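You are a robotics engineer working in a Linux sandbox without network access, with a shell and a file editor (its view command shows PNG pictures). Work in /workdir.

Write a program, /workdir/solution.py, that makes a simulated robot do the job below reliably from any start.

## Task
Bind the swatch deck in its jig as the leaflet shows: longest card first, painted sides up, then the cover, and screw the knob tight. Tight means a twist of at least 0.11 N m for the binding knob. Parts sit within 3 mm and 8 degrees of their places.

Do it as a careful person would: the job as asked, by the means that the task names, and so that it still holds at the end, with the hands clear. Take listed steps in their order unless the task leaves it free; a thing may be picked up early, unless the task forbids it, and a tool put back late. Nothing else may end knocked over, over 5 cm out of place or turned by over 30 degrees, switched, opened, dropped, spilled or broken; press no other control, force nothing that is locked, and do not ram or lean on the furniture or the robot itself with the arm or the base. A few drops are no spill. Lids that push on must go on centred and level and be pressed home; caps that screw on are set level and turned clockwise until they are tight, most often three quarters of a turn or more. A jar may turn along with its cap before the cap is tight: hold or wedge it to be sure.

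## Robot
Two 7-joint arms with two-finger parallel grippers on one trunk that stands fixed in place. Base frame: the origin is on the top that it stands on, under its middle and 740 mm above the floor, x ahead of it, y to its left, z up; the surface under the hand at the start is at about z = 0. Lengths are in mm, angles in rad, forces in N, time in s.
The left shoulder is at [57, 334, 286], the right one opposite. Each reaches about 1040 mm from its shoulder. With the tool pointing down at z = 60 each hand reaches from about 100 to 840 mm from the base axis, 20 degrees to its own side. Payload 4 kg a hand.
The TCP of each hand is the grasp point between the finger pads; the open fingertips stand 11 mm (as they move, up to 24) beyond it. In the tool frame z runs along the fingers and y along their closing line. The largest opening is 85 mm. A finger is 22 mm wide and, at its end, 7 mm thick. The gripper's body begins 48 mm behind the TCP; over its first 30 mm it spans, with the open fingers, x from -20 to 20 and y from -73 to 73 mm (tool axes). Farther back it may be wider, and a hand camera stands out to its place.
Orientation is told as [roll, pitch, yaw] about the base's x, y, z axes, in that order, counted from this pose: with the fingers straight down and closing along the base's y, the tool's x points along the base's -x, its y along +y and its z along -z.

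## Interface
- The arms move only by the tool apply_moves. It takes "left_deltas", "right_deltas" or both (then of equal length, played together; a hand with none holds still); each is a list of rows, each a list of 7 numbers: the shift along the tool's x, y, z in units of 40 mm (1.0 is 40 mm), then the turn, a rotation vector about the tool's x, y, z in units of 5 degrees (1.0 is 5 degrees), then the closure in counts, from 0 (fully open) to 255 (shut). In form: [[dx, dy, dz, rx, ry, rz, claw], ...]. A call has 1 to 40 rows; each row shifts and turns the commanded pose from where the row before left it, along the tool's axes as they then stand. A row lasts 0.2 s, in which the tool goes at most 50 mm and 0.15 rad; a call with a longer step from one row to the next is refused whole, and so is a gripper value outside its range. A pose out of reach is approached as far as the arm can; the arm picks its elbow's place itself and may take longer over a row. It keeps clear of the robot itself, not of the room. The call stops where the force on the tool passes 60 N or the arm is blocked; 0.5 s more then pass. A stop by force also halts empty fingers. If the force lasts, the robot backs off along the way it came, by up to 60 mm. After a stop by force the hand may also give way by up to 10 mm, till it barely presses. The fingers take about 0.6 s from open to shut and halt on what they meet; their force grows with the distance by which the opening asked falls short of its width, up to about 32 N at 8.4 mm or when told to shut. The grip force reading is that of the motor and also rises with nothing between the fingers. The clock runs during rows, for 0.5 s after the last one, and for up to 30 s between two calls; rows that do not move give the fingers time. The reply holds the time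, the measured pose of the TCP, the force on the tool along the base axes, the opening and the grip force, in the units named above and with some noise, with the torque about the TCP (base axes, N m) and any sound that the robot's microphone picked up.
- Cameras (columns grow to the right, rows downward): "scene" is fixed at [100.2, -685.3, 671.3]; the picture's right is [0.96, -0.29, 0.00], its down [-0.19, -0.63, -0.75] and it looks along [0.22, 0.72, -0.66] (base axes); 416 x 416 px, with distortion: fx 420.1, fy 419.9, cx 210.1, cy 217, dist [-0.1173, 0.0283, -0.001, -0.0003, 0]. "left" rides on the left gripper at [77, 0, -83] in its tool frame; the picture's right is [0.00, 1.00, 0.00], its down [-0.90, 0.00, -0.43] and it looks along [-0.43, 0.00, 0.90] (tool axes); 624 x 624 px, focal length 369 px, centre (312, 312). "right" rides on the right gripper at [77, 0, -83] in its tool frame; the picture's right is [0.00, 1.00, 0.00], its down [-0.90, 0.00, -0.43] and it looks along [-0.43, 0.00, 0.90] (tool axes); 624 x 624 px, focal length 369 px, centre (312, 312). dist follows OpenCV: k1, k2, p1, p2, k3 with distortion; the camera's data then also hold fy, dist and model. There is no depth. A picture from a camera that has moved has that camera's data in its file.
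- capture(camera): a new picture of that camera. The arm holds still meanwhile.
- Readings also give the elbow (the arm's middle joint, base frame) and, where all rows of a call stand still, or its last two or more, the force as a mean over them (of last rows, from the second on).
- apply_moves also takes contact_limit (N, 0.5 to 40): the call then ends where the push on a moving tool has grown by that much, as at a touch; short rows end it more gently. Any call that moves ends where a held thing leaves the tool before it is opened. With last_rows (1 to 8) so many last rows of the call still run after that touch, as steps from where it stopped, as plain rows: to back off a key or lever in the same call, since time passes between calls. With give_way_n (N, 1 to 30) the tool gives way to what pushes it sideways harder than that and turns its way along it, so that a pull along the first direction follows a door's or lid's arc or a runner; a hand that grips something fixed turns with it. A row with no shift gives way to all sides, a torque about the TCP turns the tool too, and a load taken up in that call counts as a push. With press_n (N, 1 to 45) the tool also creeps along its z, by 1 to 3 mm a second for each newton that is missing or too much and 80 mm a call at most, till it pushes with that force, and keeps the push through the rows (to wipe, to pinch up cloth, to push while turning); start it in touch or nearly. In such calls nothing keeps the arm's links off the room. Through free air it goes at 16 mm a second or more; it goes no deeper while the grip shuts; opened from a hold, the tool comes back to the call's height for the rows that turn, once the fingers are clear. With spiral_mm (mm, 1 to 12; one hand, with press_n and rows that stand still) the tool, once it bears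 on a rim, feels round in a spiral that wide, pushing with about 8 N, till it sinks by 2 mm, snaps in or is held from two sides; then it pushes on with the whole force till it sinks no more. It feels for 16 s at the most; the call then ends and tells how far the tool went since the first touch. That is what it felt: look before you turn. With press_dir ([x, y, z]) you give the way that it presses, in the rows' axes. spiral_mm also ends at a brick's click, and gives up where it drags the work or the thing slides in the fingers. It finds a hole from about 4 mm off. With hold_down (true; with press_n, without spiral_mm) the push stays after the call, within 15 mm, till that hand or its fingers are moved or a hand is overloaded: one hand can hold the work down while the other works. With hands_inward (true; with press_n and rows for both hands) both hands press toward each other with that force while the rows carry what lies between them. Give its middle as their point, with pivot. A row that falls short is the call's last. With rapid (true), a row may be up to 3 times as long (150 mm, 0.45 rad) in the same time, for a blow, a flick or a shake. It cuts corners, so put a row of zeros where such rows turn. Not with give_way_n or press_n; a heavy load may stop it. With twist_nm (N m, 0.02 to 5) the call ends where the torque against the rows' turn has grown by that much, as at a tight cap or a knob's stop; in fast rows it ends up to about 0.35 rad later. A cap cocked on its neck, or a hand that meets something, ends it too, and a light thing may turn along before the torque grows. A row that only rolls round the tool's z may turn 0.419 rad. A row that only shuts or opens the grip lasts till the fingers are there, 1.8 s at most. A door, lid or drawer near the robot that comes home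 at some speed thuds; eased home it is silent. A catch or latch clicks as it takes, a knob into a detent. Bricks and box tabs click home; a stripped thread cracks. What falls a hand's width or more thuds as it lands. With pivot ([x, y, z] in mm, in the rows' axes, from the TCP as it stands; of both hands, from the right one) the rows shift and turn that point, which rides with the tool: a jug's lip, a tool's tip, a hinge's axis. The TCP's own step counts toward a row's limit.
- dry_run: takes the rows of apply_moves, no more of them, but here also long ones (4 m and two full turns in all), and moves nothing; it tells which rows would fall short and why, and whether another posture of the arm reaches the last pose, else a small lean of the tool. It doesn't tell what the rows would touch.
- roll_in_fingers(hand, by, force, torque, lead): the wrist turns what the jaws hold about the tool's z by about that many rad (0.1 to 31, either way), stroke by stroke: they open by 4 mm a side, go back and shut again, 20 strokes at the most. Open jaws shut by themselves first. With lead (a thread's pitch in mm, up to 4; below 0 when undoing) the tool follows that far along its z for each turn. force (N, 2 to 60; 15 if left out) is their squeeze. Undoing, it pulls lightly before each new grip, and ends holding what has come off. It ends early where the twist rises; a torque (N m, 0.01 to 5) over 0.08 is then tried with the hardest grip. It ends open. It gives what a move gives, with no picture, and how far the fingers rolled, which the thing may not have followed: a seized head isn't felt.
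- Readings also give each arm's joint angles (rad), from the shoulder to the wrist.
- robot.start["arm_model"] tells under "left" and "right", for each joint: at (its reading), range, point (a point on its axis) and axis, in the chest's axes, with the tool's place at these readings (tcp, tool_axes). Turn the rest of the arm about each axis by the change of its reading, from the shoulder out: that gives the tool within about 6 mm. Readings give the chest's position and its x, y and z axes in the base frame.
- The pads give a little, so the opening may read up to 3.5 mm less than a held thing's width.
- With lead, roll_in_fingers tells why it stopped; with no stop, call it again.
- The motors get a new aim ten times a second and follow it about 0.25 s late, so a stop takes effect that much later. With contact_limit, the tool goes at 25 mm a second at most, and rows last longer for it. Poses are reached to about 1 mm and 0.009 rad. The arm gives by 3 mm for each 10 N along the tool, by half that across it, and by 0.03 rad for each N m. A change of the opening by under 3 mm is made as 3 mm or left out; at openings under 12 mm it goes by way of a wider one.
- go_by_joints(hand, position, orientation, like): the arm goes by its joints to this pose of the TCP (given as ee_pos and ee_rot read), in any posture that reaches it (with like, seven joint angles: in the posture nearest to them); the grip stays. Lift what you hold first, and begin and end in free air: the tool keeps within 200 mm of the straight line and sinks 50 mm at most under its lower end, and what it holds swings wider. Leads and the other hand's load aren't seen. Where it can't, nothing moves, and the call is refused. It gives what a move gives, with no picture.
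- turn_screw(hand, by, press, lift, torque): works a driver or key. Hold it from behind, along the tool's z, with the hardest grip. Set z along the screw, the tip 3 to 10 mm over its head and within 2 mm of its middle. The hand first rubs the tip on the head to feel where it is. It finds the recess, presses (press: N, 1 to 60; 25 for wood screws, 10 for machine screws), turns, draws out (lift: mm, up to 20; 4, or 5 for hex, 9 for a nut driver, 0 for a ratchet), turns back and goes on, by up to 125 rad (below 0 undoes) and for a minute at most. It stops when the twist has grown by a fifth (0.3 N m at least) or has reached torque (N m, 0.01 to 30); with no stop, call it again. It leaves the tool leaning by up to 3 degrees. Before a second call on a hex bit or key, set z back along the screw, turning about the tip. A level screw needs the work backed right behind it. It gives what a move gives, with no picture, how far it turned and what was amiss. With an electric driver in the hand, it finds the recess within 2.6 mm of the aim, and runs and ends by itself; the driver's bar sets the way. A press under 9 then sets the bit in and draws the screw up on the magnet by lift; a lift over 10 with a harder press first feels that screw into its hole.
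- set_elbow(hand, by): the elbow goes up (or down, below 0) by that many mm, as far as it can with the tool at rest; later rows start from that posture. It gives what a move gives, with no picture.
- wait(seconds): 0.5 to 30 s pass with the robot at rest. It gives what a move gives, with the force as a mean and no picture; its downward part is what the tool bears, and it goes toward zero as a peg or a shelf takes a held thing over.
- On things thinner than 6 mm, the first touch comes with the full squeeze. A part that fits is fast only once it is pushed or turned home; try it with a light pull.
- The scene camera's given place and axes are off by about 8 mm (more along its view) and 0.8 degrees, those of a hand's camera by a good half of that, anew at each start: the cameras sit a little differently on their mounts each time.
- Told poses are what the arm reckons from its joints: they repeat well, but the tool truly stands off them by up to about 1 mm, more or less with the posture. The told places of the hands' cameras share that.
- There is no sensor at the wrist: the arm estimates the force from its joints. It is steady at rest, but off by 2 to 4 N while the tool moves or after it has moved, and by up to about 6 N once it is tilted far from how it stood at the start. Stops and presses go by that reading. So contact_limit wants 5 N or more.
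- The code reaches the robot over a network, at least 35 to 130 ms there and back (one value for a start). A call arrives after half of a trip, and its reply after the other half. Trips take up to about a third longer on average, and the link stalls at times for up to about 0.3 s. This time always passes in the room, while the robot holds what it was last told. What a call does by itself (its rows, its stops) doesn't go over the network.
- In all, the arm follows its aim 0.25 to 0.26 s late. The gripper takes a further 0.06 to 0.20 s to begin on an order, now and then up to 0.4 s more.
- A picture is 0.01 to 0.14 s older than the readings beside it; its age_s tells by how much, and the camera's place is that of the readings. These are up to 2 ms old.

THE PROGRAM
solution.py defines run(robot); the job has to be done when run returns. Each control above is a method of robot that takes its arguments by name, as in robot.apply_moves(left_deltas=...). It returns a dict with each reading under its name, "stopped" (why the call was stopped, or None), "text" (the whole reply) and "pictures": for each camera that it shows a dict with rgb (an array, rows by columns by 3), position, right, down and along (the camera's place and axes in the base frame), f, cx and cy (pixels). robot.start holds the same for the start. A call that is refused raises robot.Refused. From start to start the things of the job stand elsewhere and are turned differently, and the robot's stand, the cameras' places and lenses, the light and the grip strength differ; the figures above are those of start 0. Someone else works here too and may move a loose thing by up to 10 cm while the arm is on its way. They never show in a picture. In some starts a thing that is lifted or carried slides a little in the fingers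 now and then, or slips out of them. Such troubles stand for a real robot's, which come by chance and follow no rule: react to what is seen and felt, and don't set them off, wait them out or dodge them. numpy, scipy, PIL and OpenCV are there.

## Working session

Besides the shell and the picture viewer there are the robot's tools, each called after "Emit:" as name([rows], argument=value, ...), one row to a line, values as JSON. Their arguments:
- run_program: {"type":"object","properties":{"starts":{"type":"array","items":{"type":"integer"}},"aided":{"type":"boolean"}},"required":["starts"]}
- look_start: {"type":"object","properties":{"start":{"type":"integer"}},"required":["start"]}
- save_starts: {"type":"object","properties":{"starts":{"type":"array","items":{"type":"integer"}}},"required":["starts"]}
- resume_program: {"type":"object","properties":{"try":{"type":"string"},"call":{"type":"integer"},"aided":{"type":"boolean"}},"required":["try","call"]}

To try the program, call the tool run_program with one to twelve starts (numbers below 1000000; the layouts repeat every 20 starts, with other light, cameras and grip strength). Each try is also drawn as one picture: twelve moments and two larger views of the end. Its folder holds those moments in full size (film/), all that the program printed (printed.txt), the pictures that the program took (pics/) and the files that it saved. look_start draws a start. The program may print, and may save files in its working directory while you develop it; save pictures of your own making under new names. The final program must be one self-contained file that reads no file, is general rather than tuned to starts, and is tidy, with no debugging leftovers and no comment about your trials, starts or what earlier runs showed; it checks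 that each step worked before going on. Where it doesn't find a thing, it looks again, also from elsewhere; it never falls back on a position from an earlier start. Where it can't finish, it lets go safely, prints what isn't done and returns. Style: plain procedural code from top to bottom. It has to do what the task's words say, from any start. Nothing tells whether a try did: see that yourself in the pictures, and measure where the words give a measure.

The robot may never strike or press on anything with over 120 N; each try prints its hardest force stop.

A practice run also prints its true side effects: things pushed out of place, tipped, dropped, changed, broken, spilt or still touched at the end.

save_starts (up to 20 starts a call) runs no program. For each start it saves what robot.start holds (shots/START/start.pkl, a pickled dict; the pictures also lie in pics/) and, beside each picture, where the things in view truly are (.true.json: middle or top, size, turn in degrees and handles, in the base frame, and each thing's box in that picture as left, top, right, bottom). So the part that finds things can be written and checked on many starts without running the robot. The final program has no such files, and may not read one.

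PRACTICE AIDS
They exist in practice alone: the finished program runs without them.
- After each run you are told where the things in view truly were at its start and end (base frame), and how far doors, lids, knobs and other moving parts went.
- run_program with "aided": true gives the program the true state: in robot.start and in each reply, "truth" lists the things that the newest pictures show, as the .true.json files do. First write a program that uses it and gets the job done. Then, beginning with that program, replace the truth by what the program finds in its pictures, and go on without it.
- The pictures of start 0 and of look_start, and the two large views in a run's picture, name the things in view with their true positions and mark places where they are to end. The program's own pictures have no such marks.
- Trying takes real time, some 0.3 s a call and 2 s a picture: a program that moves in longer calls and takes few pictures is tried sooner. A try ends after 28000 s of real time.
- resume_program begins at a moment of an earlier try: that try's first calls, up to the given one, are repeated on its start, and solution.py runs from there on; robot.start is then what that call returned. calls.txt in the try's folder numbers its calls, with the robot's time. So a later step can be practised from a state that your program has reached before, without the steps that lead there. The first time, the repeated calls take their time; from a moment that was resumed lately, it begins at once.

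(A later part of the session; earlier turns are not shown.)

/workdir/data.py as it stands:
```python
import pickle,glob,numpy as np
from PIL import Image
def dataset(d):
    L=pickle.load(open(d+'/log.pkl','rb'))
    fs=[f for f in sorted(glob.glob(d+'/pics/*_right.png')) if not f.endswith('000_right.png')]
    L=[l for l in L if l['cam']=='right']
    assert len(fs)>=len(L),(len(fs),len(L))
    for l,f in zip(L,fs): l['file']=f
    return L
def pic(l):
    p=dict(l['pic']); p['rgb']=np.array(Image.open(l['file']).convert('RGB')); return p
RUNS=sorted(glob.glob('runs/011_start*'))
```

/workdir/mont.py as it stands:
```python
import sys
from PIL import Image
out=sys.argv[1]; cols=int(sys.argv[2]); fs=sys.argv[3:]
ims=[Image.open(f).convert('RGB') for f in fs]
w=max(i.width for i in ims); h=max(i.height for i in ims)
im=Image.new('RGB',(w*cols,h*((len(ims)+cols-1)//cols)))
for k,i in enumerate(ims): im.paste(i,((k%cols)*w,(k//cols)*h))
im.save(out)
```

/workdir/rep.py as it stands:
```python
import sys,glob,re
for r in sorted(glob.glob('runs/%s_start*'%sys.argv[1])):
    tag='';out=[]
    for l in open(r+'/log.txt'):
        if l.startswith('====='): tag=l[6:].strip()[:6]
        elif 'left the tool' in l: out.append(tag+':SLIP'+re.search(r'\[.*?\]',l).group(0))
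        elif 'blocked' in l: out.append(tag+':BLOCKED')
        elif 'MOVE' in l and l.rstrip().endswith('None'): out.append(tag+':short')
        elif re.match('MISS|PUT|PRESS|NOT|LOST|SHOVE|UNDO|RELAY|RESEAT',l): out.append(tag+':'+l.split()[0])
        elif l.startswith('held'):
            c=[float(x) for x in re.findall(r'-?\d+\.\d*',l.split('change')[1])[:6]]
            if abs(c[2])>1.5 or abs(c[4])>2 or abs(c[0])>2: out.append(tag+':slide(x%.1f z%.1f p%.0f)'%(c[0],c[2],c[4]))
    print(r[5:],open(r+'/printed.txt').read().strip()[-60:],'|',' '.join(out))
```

Emit:
run_program(starts=[88,89,90,91,92,93,94,95,96,97,98,99])

```text
start 88: the program ran to its end; ended at 610 s after 401 calls; force stops 0; side effects: none; picture: runs/058_start88/film.png
truly, at the start (base frame, mm): umber swatch card middle [354.0, 27.0, 15.0], turned -90.0 degrees; sienna swatch card middle [254.0, -207.0, 15.0], turned -90.0 degrees; sap swatch card middle [362.0, -339.0, 15.0], turned -90.0 degrees; leaf swatch card middle [366.0, 159.0, 15.0], turned -90.0 degrees; viridian swatch card middle [370.0, -141.0, 15.0], turned -90.0 degrees; cerulean swatch card middle [374.0, -273.0, 15.0], turned -90.0 degrees; ultramarine swatch card middle [234.0, 93.0, 15.0], turned -90.0 degrees; violet swatch card middle [382.0, 93.0, 15.0], turned -90.0 degrees; rose swatch card middle [226.0, -273.0, 15.0], turned -90.0 degrees; alizarin swatch card middle [222.0, -141.0, 15.0], turned -90.0 degrees; burnt orange swatch card middle [218.0, 159.0, 15.0], turned -90.0 degrees; gold swatch card middle [214.0, -339.0, 15.0], turned -90.0 degrees; lemon swatch card middle [402.0, -207.0, 15.0], turned -90.0 degrees; deck cover middle [207.0, 27.0, 16.0], turned -90.0 degrees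; binding knob middle [429.0, -57.0, 15.0], turned 90.0 degrees; swatch leaflet middle [573.0, -82.0, 133.0], turned -91.0 degrees
truly, at the end (base frame, mm): umber swatch card middle [302.0, -54.0, 23.0], turned -93.0 degrees; sienna swatch card middle [306.0, -54.0, 25.0], turned -93.0 degrees; sap swatch card middle [310.0, -54.0, 27.0], turned -93.0 degrees; leaf swatch card middle [313.0, -55.0, 29.0], turned -93.0 degrees; viridian swatch card middle [317.0, -55.0, 31.0], turned -93.0 degrees; cerulean swatch card middle [321.0, -55.0, 33.0], turned -93.0 degrees; ultramarine swatch card middle [326.0, -56.0, 35.0], turned -91.0 degrees; violet swatch card middle [330.0, -56.0, 37.0], turned -91.0 degrees; rose swatch card middle [334.0, -56.0, 39.0], turned -91.0 degrees; alizarin swatch card middle [338.0, -56.0, 41.0], turned -91.0 degrees; burnt orange swatch card middle [342.0, -56.0, 43.0], turned -91.0 degrees; gold swatch card middle [346.0, -56.0, 45.0], turned -91.0 degrees; lemon swatch card middle [350.0, -56.0, 47.0], turned -91.0 degrees; deck cover middle [355.0, -56.0, 49.0], turned -91.0 degrees; binding knob middle [375.0, -57.0, 59.0], turned -52.0 degrees; deck back middle [298.0, -55.0, 37.0], turned -91.0 degrees
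The deck is bound and the knob is tight.

start 89: the program ran to its end; ended at 591 s after 389 calls; force stops 0; side effects: none; picture: runs/058_start89/film.png
truly, at the start (base frame, mm): umber swatch card middle [354.0, 27.0, 15.0], turned -90.0 degrees; sienna swatch card middle [254.0, -207.0, 15.0], turned -90.0 degrees; sap swatch card middle [362.0, -339.0, 15.0], turned -90.0 degrees; leaf swatch card middle [366.0, 159.0, 15.0], turned -90.0 degrees; viridian swatch card middle [370.0, -141.0, 15.0], turned -90.0 degrees; cerulean swatch card middle [374.0, -273.0, 15.0], turned -90.0 degrees; ultramarine swatch card middle [234.0, 93.0, 15.0], turned -90.0 degrees; violet swatch card middle [382.0, 93.0, 15.0], turned -90.0 degrees; rose swatch card middle [226.0, -273.0, 15.0], turned -90.0 degrees; alizarin swatch card middle [222.0, -141.0, 15.0], turned -90.0 degrees; burnt orange swatch card middle [218.0, 159.0, 15.0], turned -90.0 degrees; gold swatch card middle [214.0, -339.0, 15.0], turned -90.0 degrees; lemon swatch card middle [402.0, -207.0, 15.0], turned -90.0 degrees; deck cover middle [207.0, 27.0, 16.0], turned -90.0 degrees; binding knob middle [433.0, -21.0, 15.0], turned 104.0 degrees; swatch leaflet middle [574.0, -54.0, 133.0], turned -90.0 degrees
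truly, at the end (base frame, mm): umber swatch card middle [302.0, -57.0, 23.0], turned -90.0 degrees; sienna swatch card middle [306.0, -56.0, 25.0], turned -90.0 degrees; sap swatch card middle [309.0, -56.0, 27.0], turned -90.0 degrees; leaf swatch card middle [314.0, -57.0, 29.0], turned -90.0 degrees; viridian swatch card middle [318.0, -57.0, 31.0], turned -90.0 degrees; cerulean swatch card middle [322.0, -56.0, 33.0], turned -90.0 degrees; ultramarine swatch card middle [326.0, -56.0, 35.0], turned -90.0 degrees; violet swatch card middle [330.0, -56.0, 37.0], turned -90.0 degrees; rose swatch card middle [334.0, -56.0, 39.0], turned -90.0 degrees; alizarin swatch card middle [338.0, -56.0, 41.0], turned -90.0 degrees; burnt orange swatch card middle [342.0, -56.0, 43.0], turned -90.0 degrees; gold swatch card middle [345.0, -56.0, 45.0], turned -90.0 degrees; lemon swatch card middle [350.0, -56.0, 47.0], turned -90.0 degrees; deck cover middle [354.0, -56.0, 49.0], turned -90.0 degrees; binding knob middle [375.0, -56.0, 59.0], turned -27.0 degrees; deck back middle [298.0, -58.0, 37.0], turned -88.0 degrees
The deck is bound and the knob is tight.

start 90: the program ran to its end; ended at 334 s after 309 calls; force stops 0; side effects: none; picture: runs/058_start90/film.png
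truly, at the start (base frame, mm): umber swatch card middle [354.0, 27.0, 15.0], turned -90.0 degrees; sienna swatch card middle [254.0, -207.0, 15.0], turned -90.0 degrees; sap swatch card middle [362.0, -339.0, 15.0], turned -90.0 degrees; leaf swatch card middle [366.0, 159.0, 15.0], turned -90.0 degrees; viridian swatch card middle [370.0, -141.0, 15.0], turned -90.0 degrees; cerulean swatch card middle [374.0, -273.0, 15.0], turned -90.0 degrees; ultramarine swatch card middle [234.0, 93.0, 15.0], turned -90.0 degrees; violet swatch card middle [382.0, 93.0, 15.0], turned -90.0 degrees; rose swatch card middle [226.0, -273.0, 15.0], turned -90.0 degrees; alizarin swatch card middle [222.0, -141.0, 15.0], turned -90.0 degrees; burnt orange swatch card middle [218.0, 159.0, 15.0], turned -90.0 degrees; gold swatch card middle [214.0, -339.0, 15.0], turned -90.0 degrees; lemon swatch card middle [402.0, -207.0, 15.0], turned -90.0 degrees; deck cover middle [207.0, 27.0, 16.0], turned -90.0 degrees; binding knob middle [436.0, -98.0, 15.0], turned 3.0 degrees; swatch leaflet middle [574.0, -54.0, 133.0], turned -91.0 degrees
truly, at the end (base frame, mm): umber swatch card middle [302.0, -56.0, 23.0], turned -90.0 degrees; sienna swatch card middle [306.0, -56.0, 25.0], turned -90.0 degrees; sap swatch card middle [310.0, -57.0, 27.0], turned -90.0 degrees; leaf swatch card middle [314.0, -56.0, 29.0], turned -90.0 degrees; viridian swatch card middle [318.0, -57.0, 31.0], turned -90.0 degrees; cerulean swatch card middle [322.0, -57.0, 32.0], turned -90.0 degrees; ultramarine swatch card middle [325.0, -57.0, 34.0], turned -90.0 degrees; violet swatch card middle [330.0, -57.0, 36.0], turned -90.0 degrees; rose swatch card middle [334.0, -56.0, 38.0], turned -90.0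 degrees; alizarin swatch card middle [339.0, -57.0, 40.0], turned -90.0 degrees; burnt orange swatch card middle [342.0, -57.0, 42.0], turned -90.0 degrees; gold swatch card middle [323.0, -106.0, 7.0], turned -90.0 degrees; lemon swatch card middle [402.0, -207.0, 15.0], turned -90.0 degrees; deck cover middle [207.0, 27.0, 16.0], turned -90.0 degrees; binding knob middle [436.0, -98.0, 15.0], turned 3.0 degrees; deck back middle [298.0, -57.0, 37.0], turned -90.0 degrees
Not done: the 82 mm card lies where the fingers cannot get hold of it. Not fitted: 82 mm card, 74 mm card, cover, knob.

start 91: the program ran to its end; ended at 415 s after 375 calls; force stops 0; side effects: none; picture: runs/058_start91/film.png
truly, at the start (base frame, mm): umber swatch card middle [354.0, -23.0, 15.0], turned -90.0 degrees; sienna swatch card middle [254.0, -257.0, 15.0], turned -90.0 degrees; sap swatch card middle [362.0, -389.0, 15.0], turned -90.0 degrees; leaf swatch card middle [366.0, 109.0, 15.0], turned -90.0 degrees; viridian swatch card middle [370.0, -191.0, 15.0], turned -90.0 degrees; cerulean swatch card middle [374.0, -323.0, 15.0], turned -90.0 degrees; ultramarine swatch card middle [234.0, 43.0, 15.0], turned -90.0 degrees; violet swatch card middle [382.0, 43.0, 15.0], turned -90.0 degrees; rose swatch card middle [226.0, -323.0, 15.0], turned -90.0 degrees; alizarin swatch card middle [222.0, -191.0, 15.0], turned -90.0 degrees; burnt orange swatch card middle [218.0, 109.0, 15.0], turned -90.0 degrees; gold swatch card middle [214.0, -389.0, 15.0], turned -90.0 degrees; lemon swatch card middle [402.0, -257.0, 15.0], turned -90.0 degrees; deck cover middle [207.0, -23.0, 16.0], turned -90.0 degrees; binding knob middle [429.0, -107.0, 15.0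], turned 90.0 degrees; swatch leaflet middle [570.0, -130.0, 133.0], turned -90.0 degrees
truly, at the end (base frame, mm): umber swatch card middle [302.0, -107.0, 23.0], turned -90.0 degrees; sienna swatch card middle [306.0, -107.0, 25.0], turned -90.0 degrees; sap swatch card middle [310.0, -107.0, 27.0], turned -90.0 degrees; leaf swatch card middle [315.0, -107.0, 29.0], turned -90.0 degrees; viridian swatch card middle [318.0, -107.0, 31.0], turned -90.0 degrees; cerulean swatch card middle [322.0, -107.0, 32.0], turned -90.0 degrees; ultramarine swatch card middle [327.0, -108.0, 34.0], turned -90.0 degrees; violet swatch card middle [330.0, -107.0, 36.0], turned -90.0 degrees; rose swatch card middle [335.0, -107.0, 38.0], turned -90.0 degrees; alizarin swatch card middle [339.0, -107.0, 40.0], turned -90.0 degrees; burnt orange swatch card middle [343.0, -107.0, 42.0], turned -90.0 degrees; gold swatch card middle [347.0, -107.0, 44.0], turned -90.0 degrees; lemon swatch card middle [351.0, -107.0, 46.0], turned -90.0 degrees; deck cover middle [260.0, -57.0, 8.0], turned -88.0 degrees; binding knob middle [429.0, -107.0, 15.0], turned 90.0 degrees; deck back middle [299.0, -107.0, 37.0], turned -90.0 degrees
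Not done: the cover lies where the fingers cannot get hold of it. Not fitted: cover, knob.

start 92: the program ran to its end; ended at 609 s after 395 calls; force stops 0; side effects: none; picture: runs/058_start92/film.png
truly, at the start (base frame, mm): umber swatch card middle [404.0, -23.0, 15.0], turned -90.0 degrees; sienna swatch card middle [304.0, -257.0, 15.0], turned -90.0 degrees; sap swatch card middle [412.0, -389.0, 15.0], turned -90.0 degrees; leaf swatch card middle [416.0, 109.0, 15.0], turned -90.0 degrees; viridian swatch card middle [420.0, -191.0, 15.0], turned -90.0 degrees; cerulean swatch card middle [424.0, -323.0, 15.0], turned -90.0 degrees; ultramarine swatch card middle [284.0, 43.0, 15.0], turned -90.0 degrees; violet swatch card middle [432.0, 43.0, 15.0], turned -90.0 degrees; rose swatch card middle [276.0, -323.0, 15.0], turned -90.0 degrees; alizarin swatch card middle [272.0, -191.0, 15.0], turned -90.0 degrees; burnt orange swatch card middle [268.0, 109.0, 15.0], turned -90.0 degrees; gold swatch card middle [264.0, -389.0, 15.0], turned -90.0 degrees; lemon swatch card middle [452.0, -257.0, 15.0], turned -90.0 degrees; deck cover middle [257.0, -23.0, 16.0], turned -90.0 degrees; binding knob middle [468.0, -102.0, 15.0], turned 100.0 degrees; swatch leaflet middle [623.0, -155.0, 133.0], turned -89.0 degrees
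truly, at the end (base frame, mm): umber swatch card middle [351.0, -106.0, 23.0], turned -90.0 degrees; sienna swatch card middle [355.0, -106.0, 25.0], turned -90.0 degrees; sap swatch card middle [359.0, -106.0, 27.0], turned -90.0 degrees; leaf swatch card middle [363.0, -106.0, 29.0], turned -90.0 degrees; viridian swatch card middle [367.0, -106.0, 31.0], turned -90.0 degrees; cerulean swatch card middle [371.0, -106.0, 33.0], turned -91.0 degrees; ultramarine swatch card middle [375.0, -106.0, 35.0], turned -91.0 degrees; violet swatch card middle [379.0, -106.0, 37.0], turned -91.0 degrees; rose swatch card middle [383.0, -106.0, 39.0], turned -91.0 degrees; alizarin swatch card middle [387.0, -106.0, 41.0], turned -90.0 degrees; burnt orange swatch card middle [391.0, -106.0, 43.0], turned -90.0 degrees; gold swatch card middle [395.0, -106.0, 45.0], turned -91.0 degrees; lemon swatch card middle [399.0, -106.0, 47.0], turned -91.0 degrees; deck cover middle [404.0, -106.0, 49.0], turned -91.0 degrees; binding knob middle [424.0, -106.0, 59.0], turned -39.0 degrees; deck back middle [347.0, -106.0, 37.0], turned -91.0 degrees
The deck is bound and the knob is tight.

start 93: the program ran to its end; ended at 575 s after 400 calls; force stops 0; side effects: none; picture: runs/058_start93/film.png
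truly, at the start (base frame, mm): umber swatch card middle [354.0, 127.0, 15.0], turned -90.0 degrees; sienna swatch card middle [254.0, -107.0, 15.0], turned -90.0 degrees; sap swatch card middle [362.0, -239.0, 15.0], turned -90.0 degrees; leaf swatch card middle [366.0, 259.0, 15.0], turned -90.0 degrees; viridian swatch card middle [370.0, -41.0, 15.0], turned -90.0 degrees; cerulean swatch card middle [374.0, -173.0, 15.0], turned -90.0 degrees; ultramarine swatch card middle [234.0, 193.0, 15.0], turned -90.0 degrees; violet swatch card middle [382.0, 193.0, 15.0], turned -90.0 degrees; rose swatch card middle [226.0, -173.0, 15.0], turned -90.0 degrees; alizarin swatch card middle [222.0, -41.0, 15.0], turned -90.0 degrees; burnt orange swatch card middle [218.0, 259.0, 15.0], turned -90.0 degrees; gold swatch card middle [214.0, -239.0, 15.0], turned -90.0 degrees; lemon swatch card middle [402.0, -107.0, 15.0], turned -90.0 degrees; deck cover middle [207.0, 127.0, 16.0], turned -90.0 degrees; binding knob middle [445.0, 39.0, 15.0], turned -135.0 degrees; swatch leaflet middle [583.0, -32.0, 133.0], turned -90.0 degrees
truly, at the end (base frame, mm): umber swatch card middle [302.0, 43.0, 23.0], turned -90.0 degrees; sienna swatch card middle [305.0, 42.0, 25.0], turned -90.0 degrees; sap swatch card middle [310.0, 43.0, 27.0], turned -91.0 degrees; leaf swatch card middle [314.0, 43.0, 29.0], turned -91.0 degrees; viridian swatch card middle [318.0, 43.0, 31.0], turned -90.0 degrees; cerulean swatch card middle [321.0, 43.0, 33.0], turned -91.0 degrees; ultramarine swatch card middle [326.0, 43.0, 35.0], turned -90.0 degrees; violet swatch card middle [330.0, 42.0, 37.0], turned -90.0 degrees; rose swatch card middle [334.0, 42.0, 39.0], turned -90.0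 degrees; alizarin swatch card middle [337.0, 42.0, 41.0], turned -90.0 degrees; burnt orange swatch card middle [341.0, 43.0, 43.0], turned -90.0 degrees; gold swatch card middle [345.0, 43.0, 45.0], turned -90.0 degrees; lemon swatch card middle [349.0, 43.0, 47.0], turned -90.0 degrees; deck cover middle [354.0, 43.0, 49.0], turned -90.0 degrees; binding knob middle [375.0, 43.0, 59.0], turned 91.0 degrees; deck back middle [298.0, 41.0, 37.0], turned -89.0 degrees
The deck is bound and the knob is tight.

start 94: the program ran to its end; ended at 627 s after 417 calls; force stops 0; side effects: none; picture: runs/058_start94/film.png
truly, at the start (base frame, mm): umber swatch card middle [354.0, 27.0, 15.0], turned -90.0 degrees; sienna swatch card middle [254.0, -207.0, 15.0], turned -90.0 degrees; sap swatch card middle [362.0, -339.0, 15.0], turned -90.0 degrees; leaf swatch card middle [366.0, 159.0, 15.0], turned -90.0 degrees; viridian swatch card middle [370.0, -141.0, 15.0], turned -90.0 degrees; cerulean swatch card middle [374.0, -273.0, 15.0], turned -90.0 degrees; ultramarine swatch card middle [234.0, 93.0, 15.0], turned -90.0 degrees; violet swatch card middle [382.0, 93.0, 15.0], turned -90.0 degrees; rose swatch card middle [226.0, -273.0, 15.0], turned -90.0 degrees; alizarin swatch card middle [222.0, -141.0, 15.0], turned -90.0 degrees; burnt orange swatch card middle [218.0, 159.0, 15.0], turned -90.0 degrees; gold swatch card middle [214.0, -339.0, 15.0], turned -90.0 degrees; lemon swatch card middle [402.0, -207.0, 15.0], turned -90.0 degrees; deck cover middle [207.0, 27.0, 16.0], turned -90.0 degrees; binding knob middle [418.0, -27.0, 15.0], turned 36.0 degrees; swatch leaflet middle [570.0, -80.0, 133.0], turned -90.0 degrees
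truly, at the end (base frame, mm): umber swatch card middle [301.0, -56.0, 23.0], turned -90.0 degrees; sienna swatch card middle [305.0, -56.0, 25.0], turned -90.0 degrees; sap swatch card middle [309.0, -56.0, 27.0], turned -91.0 degrees; leaf swatch card middle [313.0, -56.0, 29.0], turned -91.0 degrees; viridian swatch card middle [317.0, -56.0, 31.0], turned -91.0 degrees; cerulean swatch card middle [321.0, -56.0, 33.0], turned -90.0 degrees; ultramarine swatch card middle [325.0, -56.0, 35.0], turned -90.0 degrees; violet swatch card middle [329.0, -56.0, 37.0], turned -90.0 degrees; rose swatch card middle [333.0, -56.0, 39.0], turned -90.0 degrees; alizarin swatch card middle [337.0, -56.0, 41.0], turned -90.0 degrees; burnt orange swatch card middle [341.0, -56.0, 43.0], turned -91.0 degrees; gold swatch card middle [345.0, -56.0, 45.0], turned -90.0 degrees; lemon swatch card middle [349.0, -56.0, 47.0], turned -90.0 degrees; deck cover middle [354.0, -56.0, 49.0], turned -90.0 degrees; binding knob middle [374.0, -56.0, 59.0], turned -97.0 degrees; deck back middle [297.0, -56.0, 37.0], turned -90.0 degrees
The deck is bound and the knob is tight.

start 95: the program ran to its end; ended at 582 s after 403 calls; force stops 0; side effects: none; picture: runs/058_start95/film.png
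truly, at the start (base frame, mm): umber swatch card middle [354.0, 27.0, 15.0], turned -90.0 degrees; sienna swatch card middle [254.0, -207.0, 15.0], turned -90.0 degrees; sap swatch card middle [362.0, -339.0, 15.0], turned -90.0 degrees; leaf swatch card middle [366.0, 159.0, 15.0], turned -90.0 degrees; viridian swatch card middle [370.0, -141.0, 15.0], turned -90.0 degrees; cerulean swatch card middle [374.0, -273.0, 15.0], turned -90.0 degrees; ultramarine swatch card middle [234.0, 93.0, 15.0], turned -90.0 degrees; violet swatch card middle [382.0, 93.0, 15.0], turned -90.0 degrees; rose swatch card middle [226.0, -273.0, 15.0], turned -90.0 degrees; alizarin swatch card middle [222.0, -141.0, 15.0], turned -90.0 degrees; burnt orange swatch card middle [218.0, 159.0, 15.0], turned -90.0 degrees; gold swatch card middle [214.0, -339.0, 15.0], turned -90.0 degrees; lemon swatch card middle [402.0, -207.0, 15.0], turned -90.0 degrees; deck cover middle [207.0, 27.0, 16.0], turned -90.0 degrees; binding knob middle [414.0, -45.0, 15.0], turned -164.0 degrees; swatch leaflet middle [576.0, -60.0, 133.0], turned -92.0 degrees
truly, at the end (base frame, mm): umber swatch card middle [302.0, -58.0, 23.0], turned -90.0 degrees; sienna swatch card middle [306.0, -57.0, 25.0], turned -90.0 degrees; sap swatch card middle [310.0, -57.0, 27.0], turned -90.0 degrees; leaf swatch card middle [314.0, -58.0, 29.0], turned -90.0 degrees; viridian swatch card middle [318.0, -57.0, 31.0], turned -90.0 degrees; cerulean swatch card middle [322.0, -58.0, 33.0], turned -90.0 degrees; ultramarine swatch card middle [326.0, -58.0, 35.0], turned -90.0 degrees; violet swatch card middle [331.0, -58.0, 37.0], turned -90.0 degrees; rose swatch card middle [335.0, -57.0, 39.0], turned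 -90.0 degrees; alizarin swatch card middle [338.0, -57.0, 41.0], turned -90.0 degrees; burnt orange swatch card middle [342.0, -57.0, 43.0], turned -90.0 degrees; gold swatch card middle [346.0, -57.0, 45.0], turned -90.0 degrees; lemon swatch card middle [350.0, -57.0, 47.0], turned -90.0 degrees; deck cover middle [354.0, -57.0, 49.0], turned -89.0 degrees; binding knob middle [375.0, -58.0, 59.0], turned 57.0 degrees; deck back middle [298.0, -58.0, 37.0], turned -90.0 degrees
The deck is bound and the knob is tight.

start 96: the program ran to its end; ended at 604 s after 398 calls; force stops 0; side effects: none; picture: runs/058_start96/film.png
truly, at the start (base frame, mm): umber swatch card middle [354.0, -23.0, 15.0], turned -90.0 degrees; sienna swatch card middle [254.0, -257.0, 15.0], turned -90.0 degrees; sap swatch card middle [362.0, -389.0, 15.0], turned -90.0 degrees; leaf swatch card middle [366.0, 109.0, 15.0], turned -90.0 degrees; viridian swatch card middle [370.0, -191.0, 15.0], turned -90.0 degrees; cerulean swatch card middle [374.0, -323.0, 15.0], turned -90.0 degrees; ultramarine swatch card middle [234.0, 43.0, 15.0], turned -90.0 degrees; violet swatch card middle [382.0, 43.0, 15.0], turned -90.0 degrees; rose swatch card middle [226.0, -323.0, 15.0], turned -90.0 degrees; alizarin swatch card middle [222.0, -191.0, 15.0], turned -90.0 degrees; burnt orange swatch card middle [218.0, 109.0, 15.0], turned -90.0 degrees; gold swatch card middle [214.0, -389.0, 15.0], turned -90.0 degrees; lemon swatch card middle [402.0, -257.0, 15.0], turned -90.0 degrees; deck cover middle [207.0, -23.0, 16.0], turned -90.0 degrees; binding knob middle [429.0, -107.0, 15.0], turned 90.0 degrees; swatch leaflet middle [574.0, -127.0, 133.0], turned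 -91.0 degrees
truly, at the end (base frame, mm): umber swatch card middle [302.0, -108.0, 23.0], turned -90.0 degrees; sienna swatch card middle [307.0, -108.0, 25.0], turned -90.0 degrees; sap swatch card middle [310.0, -108.0, 27.0], turned -89.0 degrees; leaf swatch card middle [314.0, -108.0, 29.0], turned -90.0 degrees; viridian swatch card middle [318.0, -108.0, 31.0], turned -90.0 degrees; cerulean swatch card middle [322.0, -108.0, 33.0], turned -90.0 degrees; ultramarine swatch card middle [327.0, -108.0, 35.0], turned -89.0 degrees; violet swatch card middle [330.0, -108.0, 37.0], turned -89.0 degrees; rose swatch card middle [335.0, -108.0, 39.0], turned -89.0 degrees; alizarin swatch card middle [339.0, -107.0, 41.0], turned -89.0 degrees; burnt orange swatch card middle [342.0, -107.0, 43.0], turned -89.0 degrees; gold swatch card middle [346.0, -107.0, 45.0], turned -89.0 degrees; lemon swatch card middle [350.0, -107.0, 47.0], turned -89.0 degrees; deck cover middle [355.0, -107.0, 49.0], turned -90.0 degrees; binding knob middle [375.0, -107.0, 59.0], turned -44.0 degrees; deck back middle [298.0, -108.0, 37.0], turned -89.0 degrees
The deck is bound and the knob is tight.

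start 97: the program ran to its end; ended at 565 s after 394 calls; force stops 0; side effects: none; picture: runs/058_start97/film.png
truly, at the start (base frame, mm): umber swatch card middle [304.0, 127.0, 15.0], turned -90.0 degrees; sienna swatch card middle [204.0, -107.0, 15.0], turned -90.0 degrees; sap swatch card middle [312.0, -239.0, 15.0], turned -90.0 degrees; leaf swatch card middle [316.0, 259.0, 15.0], turned -90.0 degrees; viridian swatch card middle [320.0, -41.0, 15.0], turned -90.0 degrees; cerulean swatch card middle [324.0, -173.0, 15.0], turned -90.0 degrees; ultramarine swatch card middle [184.0, 193.0, 15.0], turned -90.0 degrees; violet swatch card middle [332.0, 193.0, 15.0], turned -90.0 degrees; rose swatch card middle [176.0, -173.0, 15.0], turned -90.0 degrees; alizarin swatch card middle [172.0, -41.0, 15.0], turned -90.0 degrees; burnt orange swatch card middle [168.0, 259.0, 15.0], turned -90.0 degrees; gold swatch card middle [164.0, -239.0, 15.0], turned -90.0 degrees; lemon swatch card middle [352.0, -107.0, 15.0], turned -90.0 degrees; deck cover middle [157.0, 127.0, 16.0], turned -90.0 degrees; binding knob middle [372.0, 53.0, 15.0], turned -41.0 degrees; swatch leaflet middle [534.0, -2.0, 133.0], turned -90.0 degrees
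truly, at the end (base frame, mm): umber swatch card middle [252.0, 44.0, 23.0], turned -91.0 degrees; sienna swatch card middle [255.0, 44.0, 25.0], turned -90.0 degrees; sap swatch card middle [259.0, 44.0, 27.0], turned -90.0 degrees; leaf swatch card middle [264.0, 44.0, 29.0], turned -90.0 degrees; viridian swatch card middle [268.0, 44.0, 31.0], turned -90.0 degrees; cerulean swatch card middle [271.0, 44.0, 33.0], turned -90.0 degrees; ultramarine swatch card middle [277.0, 44.0, 35.0], turned -90.0 degrees; violet swatch card middle [280.0, 44.0, 37.0], turned -90.0 degrees; rose swatch card middle [284.0, 44.0, 39.0], turned -90.0 degrees; alizarin swatch card middle [288.0, 44.0, 41.0], turned -90.0 degrees; burnt orange swatch card middle [292.0, 44.0, 43.0], turned -90.0 degrees; gold swatch card middle [296.0, 44.0, 45.0], turned -90.0 degrees; lemon swatch card middle [300.0, 44.0, 47.0], turned -90.0 degrees; deck cover middle [304.0, 44.0, 49.0], turned -89.0 degrees; binding knob middle [325.0, 44.0, 59.0], turned -175.0 degrees; deck back middle [248.0, 44.0, 37.0], turned -90.0 degrees
The deck is bound and the knob is tight.

start 98: the program ran to its end; ended at 581 s after 392 calls; force stops 0; side effects: none; picture: runs/058_start98/film.png
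truly, at the start (base frame, mm): umber swatch card middle [354.0, 27.0, 15.0], turned -90.0 degrees; sienna swatch card middle [254.0, -207.0, 15.0], turned -90.0 degrees; sap swatch card middle [362.0, -339.0, 15.0], turned -90.0 degrees; leaf swatch card middle [366.0, 159.0, 15.0], turned -90.0 degrees; viridian swatch card middle [370.0, -141.0, 15.0], turned -90.0 degrees; cerulean swatch card middle [374.0, -273.0, 15.0], turned -90.0 degrees; ultramarine swatch card middle [234.0, 93.0, 15.0], turned -90.0 degrees; violet swatch card middle [382.0, 93.0, 15.0], turned -90.0 degrees; rose swatch card middle [226.0, -273.0, 15.0], turned -90.0 degrees; alizarin swatch card middle [222.0, -141.0, 15.0], turned -90.0 degrees; burnt orange swatch card middle [218.0, 159.0, 15.0], turned -90.0 degrees; gold swatch card middle [214.0, -339.0, 15.0], turned -90.0 degrees; lemon swatch card middle [402.0, -207.0, 15.0], turned -90.0 degrees; deck cover middle [207.0, 27.0, 16.0], turned -90.0 degrees; binding knob middle [420.0, -76.0, 15.0], turned -13.0 degrees; swatch leaflet middle [577.0, -43.0, 133.0], turned -91.0 degrees
truly, at the end (base frame, mm): umber swatch card middle [301.0, -57.0, 23.0], turned -90.0 degrees; sienna swatch card middle [306.0, -57.0, 25.0], turned -90.0 degrees; sap swatch card middle [310.0, -57.0, 27.0], turned -90.0 degrees; leaf swatch card middle [314.0, -57.0, 29.0], turned -90.0 degrees; viridian swatch card middle [318.0, -57.0, 31.0], turned -90.0 degrees; cerulean swatch card middle [322.0, -57.0, 33.0], turned -90.0 degrees; ultramarine swatch card middle [326.0, -57.0, 35.0], turned -90.0 degrees; violet swatch card middle [330.0, -57.0, 37.0], turned -90.0 degrees; rose swatch card middle [334.0, -57.0, 39.0], turned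 -90.0 degrees; alizarin swatch card middle [338.0, -57.0, 41.0], turned -90.0 degrees; burnt orange swatch card middle [342.0, -57.0, 43.0], turned -90.0 degrees; gold swatch card middle [346.0, -57.0, 45.0], turned -90.0 degrees; lemon swatch card middle [350.0, -57.0, 47.0], turned -90.0 degrees; deck cover middle [354.0, -57.0, 49.0], turned -90.0 degrees; binding knob middle [374.0, -57.0, 59.0], turned -152.0 degrees; deck back middle [297.0, -58.0, 37.0], turned -90.0 degrees
The deck is bound and the knob is tight.

start 99: the program ran to its end; ended at 585 s after 394 calls; force stops 0; side effects: none; picture: runs/058_start99/film.png
truly, at the start (base frame, mm): umber swatch card middle [354.0, 27.0, 15.0], turned -90.0 degrees; sienna swatch card middle [254.0, -207.0, 15.0], turned -90.0 degrees; sap swatch card middle [362.0, -339.0, 15.0], turned -90.0 degrees; leaf swatch card middle [366.0, 159.0, 15.0], turned -90.0 degrees; viridian swatch card middle [370.0, -141.0, 15.0], turned -90.0 degrees; cerulean swatch card middle [374.0, -273.0, 15.0], turned -90.0 degrees; ultramarine swatch card middle [234.0, 93.0, 15.0], turned -90.0 degrees; violet swatch card middle [382.0, 93.0, 15.0], turned -90.0 degrees; rose swatch card middle [226.0, -273.0, 15.0], turned -90.0 degrees; alizarin swatch card middle [222.0, -141.0, 15.0], turned -90.0 degrees; gold swatch card middle [214.0, -339.0, 15.0], turned -90.0 degrees; lemon swatch card middle [402.0, -207.0, 15.0], turned -90.0 degrees; deck cover middle [207.0, 27.0, 16.0], turned -90.0 degrees; binding knob middle [415.0, -84.0, 15.0], turned 9.0 degrees; swatch leaflet middle [578.0, -127.0, 133.0], turned -89.0 degrees; deck back middle [298.0, -57.0, 37.0], turned -90.0 degrees
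truly, at the end (base frame, mm): umber swatch card middle [302.0, -57.0, 23.0], turned -90.0 degrees; sienna swatch card middle [307.0, -58.0, 25.0], turned -89.0 degrees; sap swatch card middle [311.0, -58.0, 27.0], turned -89.0 degrees; leaf swatch card middle [315.0, -57.0, 29.0], turned -89.0 degrees; viridian swatch card middle [319.0, -57.0, 31.0], turned -89.0 degrees; cerulean swatch card middle [322.0, -57.0, 33.0], turned -89.0 degrees; ultramarine swatch card middle [327.0, -57.0, 35.0], turned -89.0 degrees; violet swatch card middle [331.0, -57.0, 37.0], turned -89.0 degrees; rose swatch card middle [335.0, -57.0, 39.0], turned -89.0 degrees; alizarin swatch card middle [339.0, -57.0, 41.0], turned -89.0 degrees; burnt orange swatch card middle [343.0, -57.0, 43.0], turned -89.0 degrees; gold swatch card middle [346.0, -57.0, 45.0], turned -89.0 degrees; lemon swatch card middle [351.0, -56.0, 47.0], turned -90.0 degrees; deck cover middle [355.0, -56.0, 49.0], turned -90.0 degrees; binding knob middle [375.0, -57.0, 59.0], turned -126.0 degrees; deck back middle [298.0, -57.0, 37.0], turned -90.0 degrees
The deck is bound and the knob is tight.
```

```bash
cd /workdir && python3 rep.py 058; python3 st.py 058; grep -n -A14 "===== 82 mm" runs/058_start90/log.txt | cut -c1-260; grep -n -A14 "===== cover" runs/058_start91/log.txt | cut -c1-260
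```

```text
058_start88 The deck is bound and the knob is tight. | 
058_start89 The deck is bound and the knob is tight. | 
058_start90 hold of it. Not fitted: 82 mm card, 74 mm card, cover, knob. | 82 mm :SLIP[341.6  -54.42  91.22] 82 mm :NOT 82 mm :LOST
058_start91  the fingers cannot get hold of it. Not fitted: cover, knob. | 90 mm :MISS cover :SLIP[ 337.59 -108.62   90.45] cover :NOT cover :LOST
058_start92 The deck is bound and the knob is tight. | 
058_start93 The deck is bound and the knob is tight. | 
058_start94 The deck is bound and the knob is tight. | 82 mm :short 82 mm :LOST
058_start95 The deck is bound and the knob is tight. | cover :slide(x1.7 z0.2 p-2) cover :slide(x1.7 z0.1 p-2) cover :slide(x2.0 z0.0 p-3) cover :slide(x-1.3 z-0.2 p3)
058_start96 The deck is bound and the knob is tight. | 
058_start97 The deck is bound and the knob is tight. | 
058_start98 The deck is bound and the knob is tight. | 154 mm:slide(x-0.0 z-3.1 p0)
058_start99 The deck is bound and the knob is tight. | 
stack lowest best [(0.42, 'cover', '058_start91'), (0.45, 'cover', '058_start91'), (0.48, '82 mm', '058_start90'), (0.52, '82 mm', '058_start90'), (0.86, '106 m', '058_start89')]
stack least margin [(0.42, 0.37, 'cover', '058_start91'), (0.45, 0.39, 'cover', '058_start91'), (0.96, 0.83, 'cover', '058_start88'), (0.97, 0.84, 'cover', '058_start94'), (0.48, 0.32, '82 mm', '058_start90'), (0.88, 0.72, '106 m', '058_start93')]
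knob lowest [([0.69, 0.002], 86.19, '058_start99'), ([0.71, 0.002], 86.13, '058_start99'), ([0.74, 0.008], 87.13, '058_start92'), ([0.75, 0.004], 85.95, '058_start98'), ([0.78, 0.002], 87.03, '058_start97'), ([0.78, 0.004], 86.9, '058_start93')]
post lowest share [([2.49, 0.85], '058_start99'), ([2.54, 0.9], '058_start98'), ([2.55, 0.92], '058_start93'), ([2.79, 0.94], '058_start96')] r 2.49 2.79
held lowest score [([0.8, 0.78], 0.2, 'cover', '058_start99'), ([0.81, 0.71], 0.2, 'cover', '058_start97'), ([0.81, 0.9], 0.2, '82 mm', '058_start97'), ([0.82, 0.66], 378.71, 'cover', '058_start95')]
held lowest share [([0.83, 0.62], 0.2, 'cover', '058_start95'), ([0.83, 0.64], 378.43, 'cover', '058_start95'), ([0.82, 0.66], 378.71, 'cover', '058_start95'), ([0.86, 0.67], 0.2, 'cover', '058_start92')]
lying lowest [([0.94, 0.79], 'cover', '058_start98'), ([0.94, 0.8], 'cover', '058_start91'), ([0.95, 0.8], 'cover', '058_start96')] [([0.97, 0.78], 'cover', '058_start89'), ([0.94, 0.79], 'cover', '058_start98'), ([0.97, 0.79], 'cover', '058_start99')]
165:===== 82 mm card t 278.6
166-grasp depth 8.0 aside 0.0 lean 20
167-  pic 51 t 282.4
168-lying [ 241.99 -337.2    17.27] rpy [-0.    0.01  0.05] score 1.00 share 1.00 
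169-grip 35.9 42.7 short by -0.1
170-   MOVE [341.6  -54.42  91.22] rpy [ 0.   19.99  0.24] err [ 0.71  0.32 -2.27] [4.   7.15 0.23] [0.8, -0.9, 1.7] stopped in row 10 (right hand): the held thing left the tool; the commanded pose is now the measured one
171-  pic 52 t 291.0
172-NOT HELD 0.0 
173-  pic 53 t 295.7
174-stacked 43.0 0.52 49.4 0.33 
175-  pic 54 t 298.0
176-stacked 43.0 0.48 49.4 0.32 
177-  pic 55 t 301.6
178-  pic 56 t 305.2
179-  pic 57 t 315.3
211:===== cover t 360.5
212-grasp depth 7.0 aside 0.0 lean 0
213-  pic 61 t 363.8
214-lying [228.28 -24.32  16.15] rpy [ 0.    0.01 -0.06] score 0.94 share 0.80 
215-grip 36.0 28.5 short by -0.5
216-   MOVE [ 337.59 -108.62   90.45] rpy [-0.12 -0.01 -0.25] err [37.68 21.05 -4.7 ] [-6.01  9.17 -2.28] [1.4, 0.7, 1.5] stopped in row 5 (right hand): the held thing left the tool; the commanded pose is now the measured one
217-  pic 62 t 371.9
218-NOT HELD 0.0 
219-  pic 63 t 376.6
220-stacked 47.0 0.45 49.4 0.39 
221-  pic 64 t 379.0
222-stacked 47.0 0.42 49.4 0.37 
223-  pic 65 t 382.6
224-  pic 66 t 386.2
225-  pic 67 t 396.2
```

```bash
cd /workdir && ls runs/058_start90/pics | tail -8; ls runs/058_start91/pics | tail -8; tail -20 runs/058_start90/calls.txt | cut -c1-200; cat lostpics.py; cat mktest.py; cat dropcall.py
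```

```text
335_right.json
335_right.png
339_right.json
339_right.png
342_right.json
342_right.png
345_right.json
345_right.png
405_right.json
405_right.png
409_right.json
409_right.png
412_right.json
412_right.png
415_right.json
415_right.png
290 292.9 s apply_moves
291 294.7 s apply_moves
292 295.7 s wait
293 295.8 s capture
294 297.0 s apply_moves
295 298.0 s wait
296 298.1 s capture
297 300.5 s apply_moves
298 301.6 s wait
299 301.6 s capture
300 304.1 s apply_moves
301 305.2 s wait
302 305.2 s capture
303 314.2 s apply_moves
304 315.3 s wait
305 315.3 s capture
306 316.9 s apply_moves
307 317.9 s wait
308 318.0 s capture
309 333.8 s apply_moves
import sys,re
from data import dataset
r,tag,k=sys.argv[1],sys.argv[2],int(sys.argv[3]); L=dataset('runs/'+r); t='';last=[];out=[]
for l in open('runs/'+r+'/log.txt'):
    if l.startswith('====='): t=l[6:]
    elif l.startswith('  pic'): last.append(int(l.split()[1]))
    elif l.startswith('LOST') and t.startswith(tag): out.append(last[-2:])
print(*[L[i]['file'] for i in out[k]])
"""mktest.py RUN TAG snippetfile : solution.py = main.py + snippet, with hand/bench as they were at TAG; prints call number"""
import sys,pickle,base64,os,re,numpy as np
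run,tag,snip=sys.argv[1:4]
import main as M
if os.path.exists(f'runs/{run}/states.pkl'):
    blob=pickle.load(open(f'runs/{run}/states.pkl','rb'))[tag]
else:
    S=[s for s in pickle.load(open('stacked.pkl','rb')) if s[0].endswith(run) and s[1]['tag']==tag][0]
    blob=pickle.dumps((S[1]['mount'],dict(jig=S[2],places={},risers={},top=21+2*S[3],top_part=M.CARDS[0]),0))
t=pickle.loads(blob)[2]
calls=[l.split() for l in open(f'runs/{run}/calls.txt') if l[0].isdigit()]
print('call',[c[0] for c in calls if float(c[1])<=t+0.06][-1:] )
s=open('main.py').read()+f'''

import base64
def run(robot):
    mount, bench, _ = pickle.loads(base64.b64decode({base64.b64encode(blob)!r}))
    reading = robot.wait(seconds=0.5)
    hand = dict(robot=robot, reading=reading, aim=tool_pose(reading), claw=max(0,claw_for(reading["right_gripper_width"])), mount=mount)
    PARTS = CARDS + [COVER]
    part = ([p for p in PARTS if p["name"] == {tag!r}] + [None])[0]
'''+''.join('    '+l for l in open(snip))
compile(s,'s','exec'); open('solution.py','w').write(s)
"""dropcall.py RUN TAG : call number at the picture after the drop (NOT HELD)"""
import sys
r,tag=sys.argv[1:3]; t=0; cur=''
for l in open(f'runs/{r}/log.txt'):
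    if l.startswith('====='): cur=l[6:]
    if l.startswith('  pic'): t=float(l.split()[-1])
    if l.startswith('NOT HELD') and cur.startswith(tag): break
calls=[l.split() for l in open(f'runs/{r}/calls.txt') if l[0].isdigit()]
print(r,tag,[c[0] for c in calls if float(c[1])<=t+0.06][-1:])
```

```bash
cd /workdir && grep -A22 "===== 82 mm" runs/058_start90/log.txt | tail -8 | cut -c1-260; grep -A24 "===== cover" runs/058_start91/log.txt | tail -8 | cut -c1-260; grep -A22 "===== 82 mm" runs/058_start94/log.txt | cut -c1-260; python3 mont.py m.png 2 $(python3 lostpics.py 058_start90 "82 mm" 0) $(python3 lostpics.py 058_start91 "cover" 0)
```

```text
stacked 43.0 0.52 49.4 0.33 
  pic 54 t 298.0
stacked 43.0 0.48 49.4 0.32 
  pic 55 t 301.6
  pic 56 t 305.2
  pic 57 t 315.3
  pic 58 t 317.9
LOST found [ 321.55 -104.96   12.  ] rpy [0. 0. 0.] -> [ 321.86 -104.51    7.84] rpy [0.72 0.02 0.28] share 0.98 
stacked 47.0 0.45 49.4 0.39 
  pic 64 t 379.0
stacked 47.0 0.42 49.4 0.37 
  pic 65 t 382.6
  pic 66 t 386.2
  pic 67 t 396.2
  pic 68 t 399.0
LOST found [261.9  -56.79  12.  ] rpy [0. 0. 0.] -> [260.38 -57.71   6.18] rpy [-0.84 -1.47  1.05] share 0.94 
===== 82 mm card t 300.6
grasp depth 8.0 aside 0.0 lean 14
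  pic 51 t 304.5
lying [ 243.42 -338.58   16.66] rpy [ 0.   -0.   -0.02] score 1.00 share 1.00 
settle 7.8
   MOVE [ 209.48 -338.57   33.64] rpy [ 0.   14.   -0.02] err [-0.44 -0.23 -7.8 ] [-1.41  3.66 -2.28] [-0.6, -0.3, 0.4] None
  pic 52 t 313.6
  pic 53 t 317.2
  pic 54 t 329.5
  pic 55 t 332.4
LOST found [ 212.68 -340.35   12.  ] rpy [0. 0. 0.] -> [ 214.52 -338.23   15.17] rpy [-0.4   0.54  0.07] share 0.99 
grasp depth 8.0 aside 0.0 lean 14
grip 35.9 33.3 short by 0.3
  pic 56 t 358.3
held 0.2 [375.27 -56.48  74.56] rpy [ 1.73 -0.4  -0.42] change [-0.08  0.49  0.44] rpy [ 1.74 -0.55 -0.51] score 0.98 share 0.98 
  pic 57 t 362.0
held 0.2 [375.51 -56.32  53.28] rpy [0.23 0.09 0.07] change [-0.11 -0.08  0.21] rpy [ 0.33 -0.02  0.01] score 0.93 share 0.95 
hole - post [-0.13  0.2  53.28] force [-0.4, 0.4, 1.8] lowest 50.2
off [ 0.13 -0.2 ]
  pic 58 t 367.4
stacked 43.0 0.99 49.4 0.41 
===== 74 mm card t 367.4
grasp depth 8.0 aside 0.0 lean 0
```

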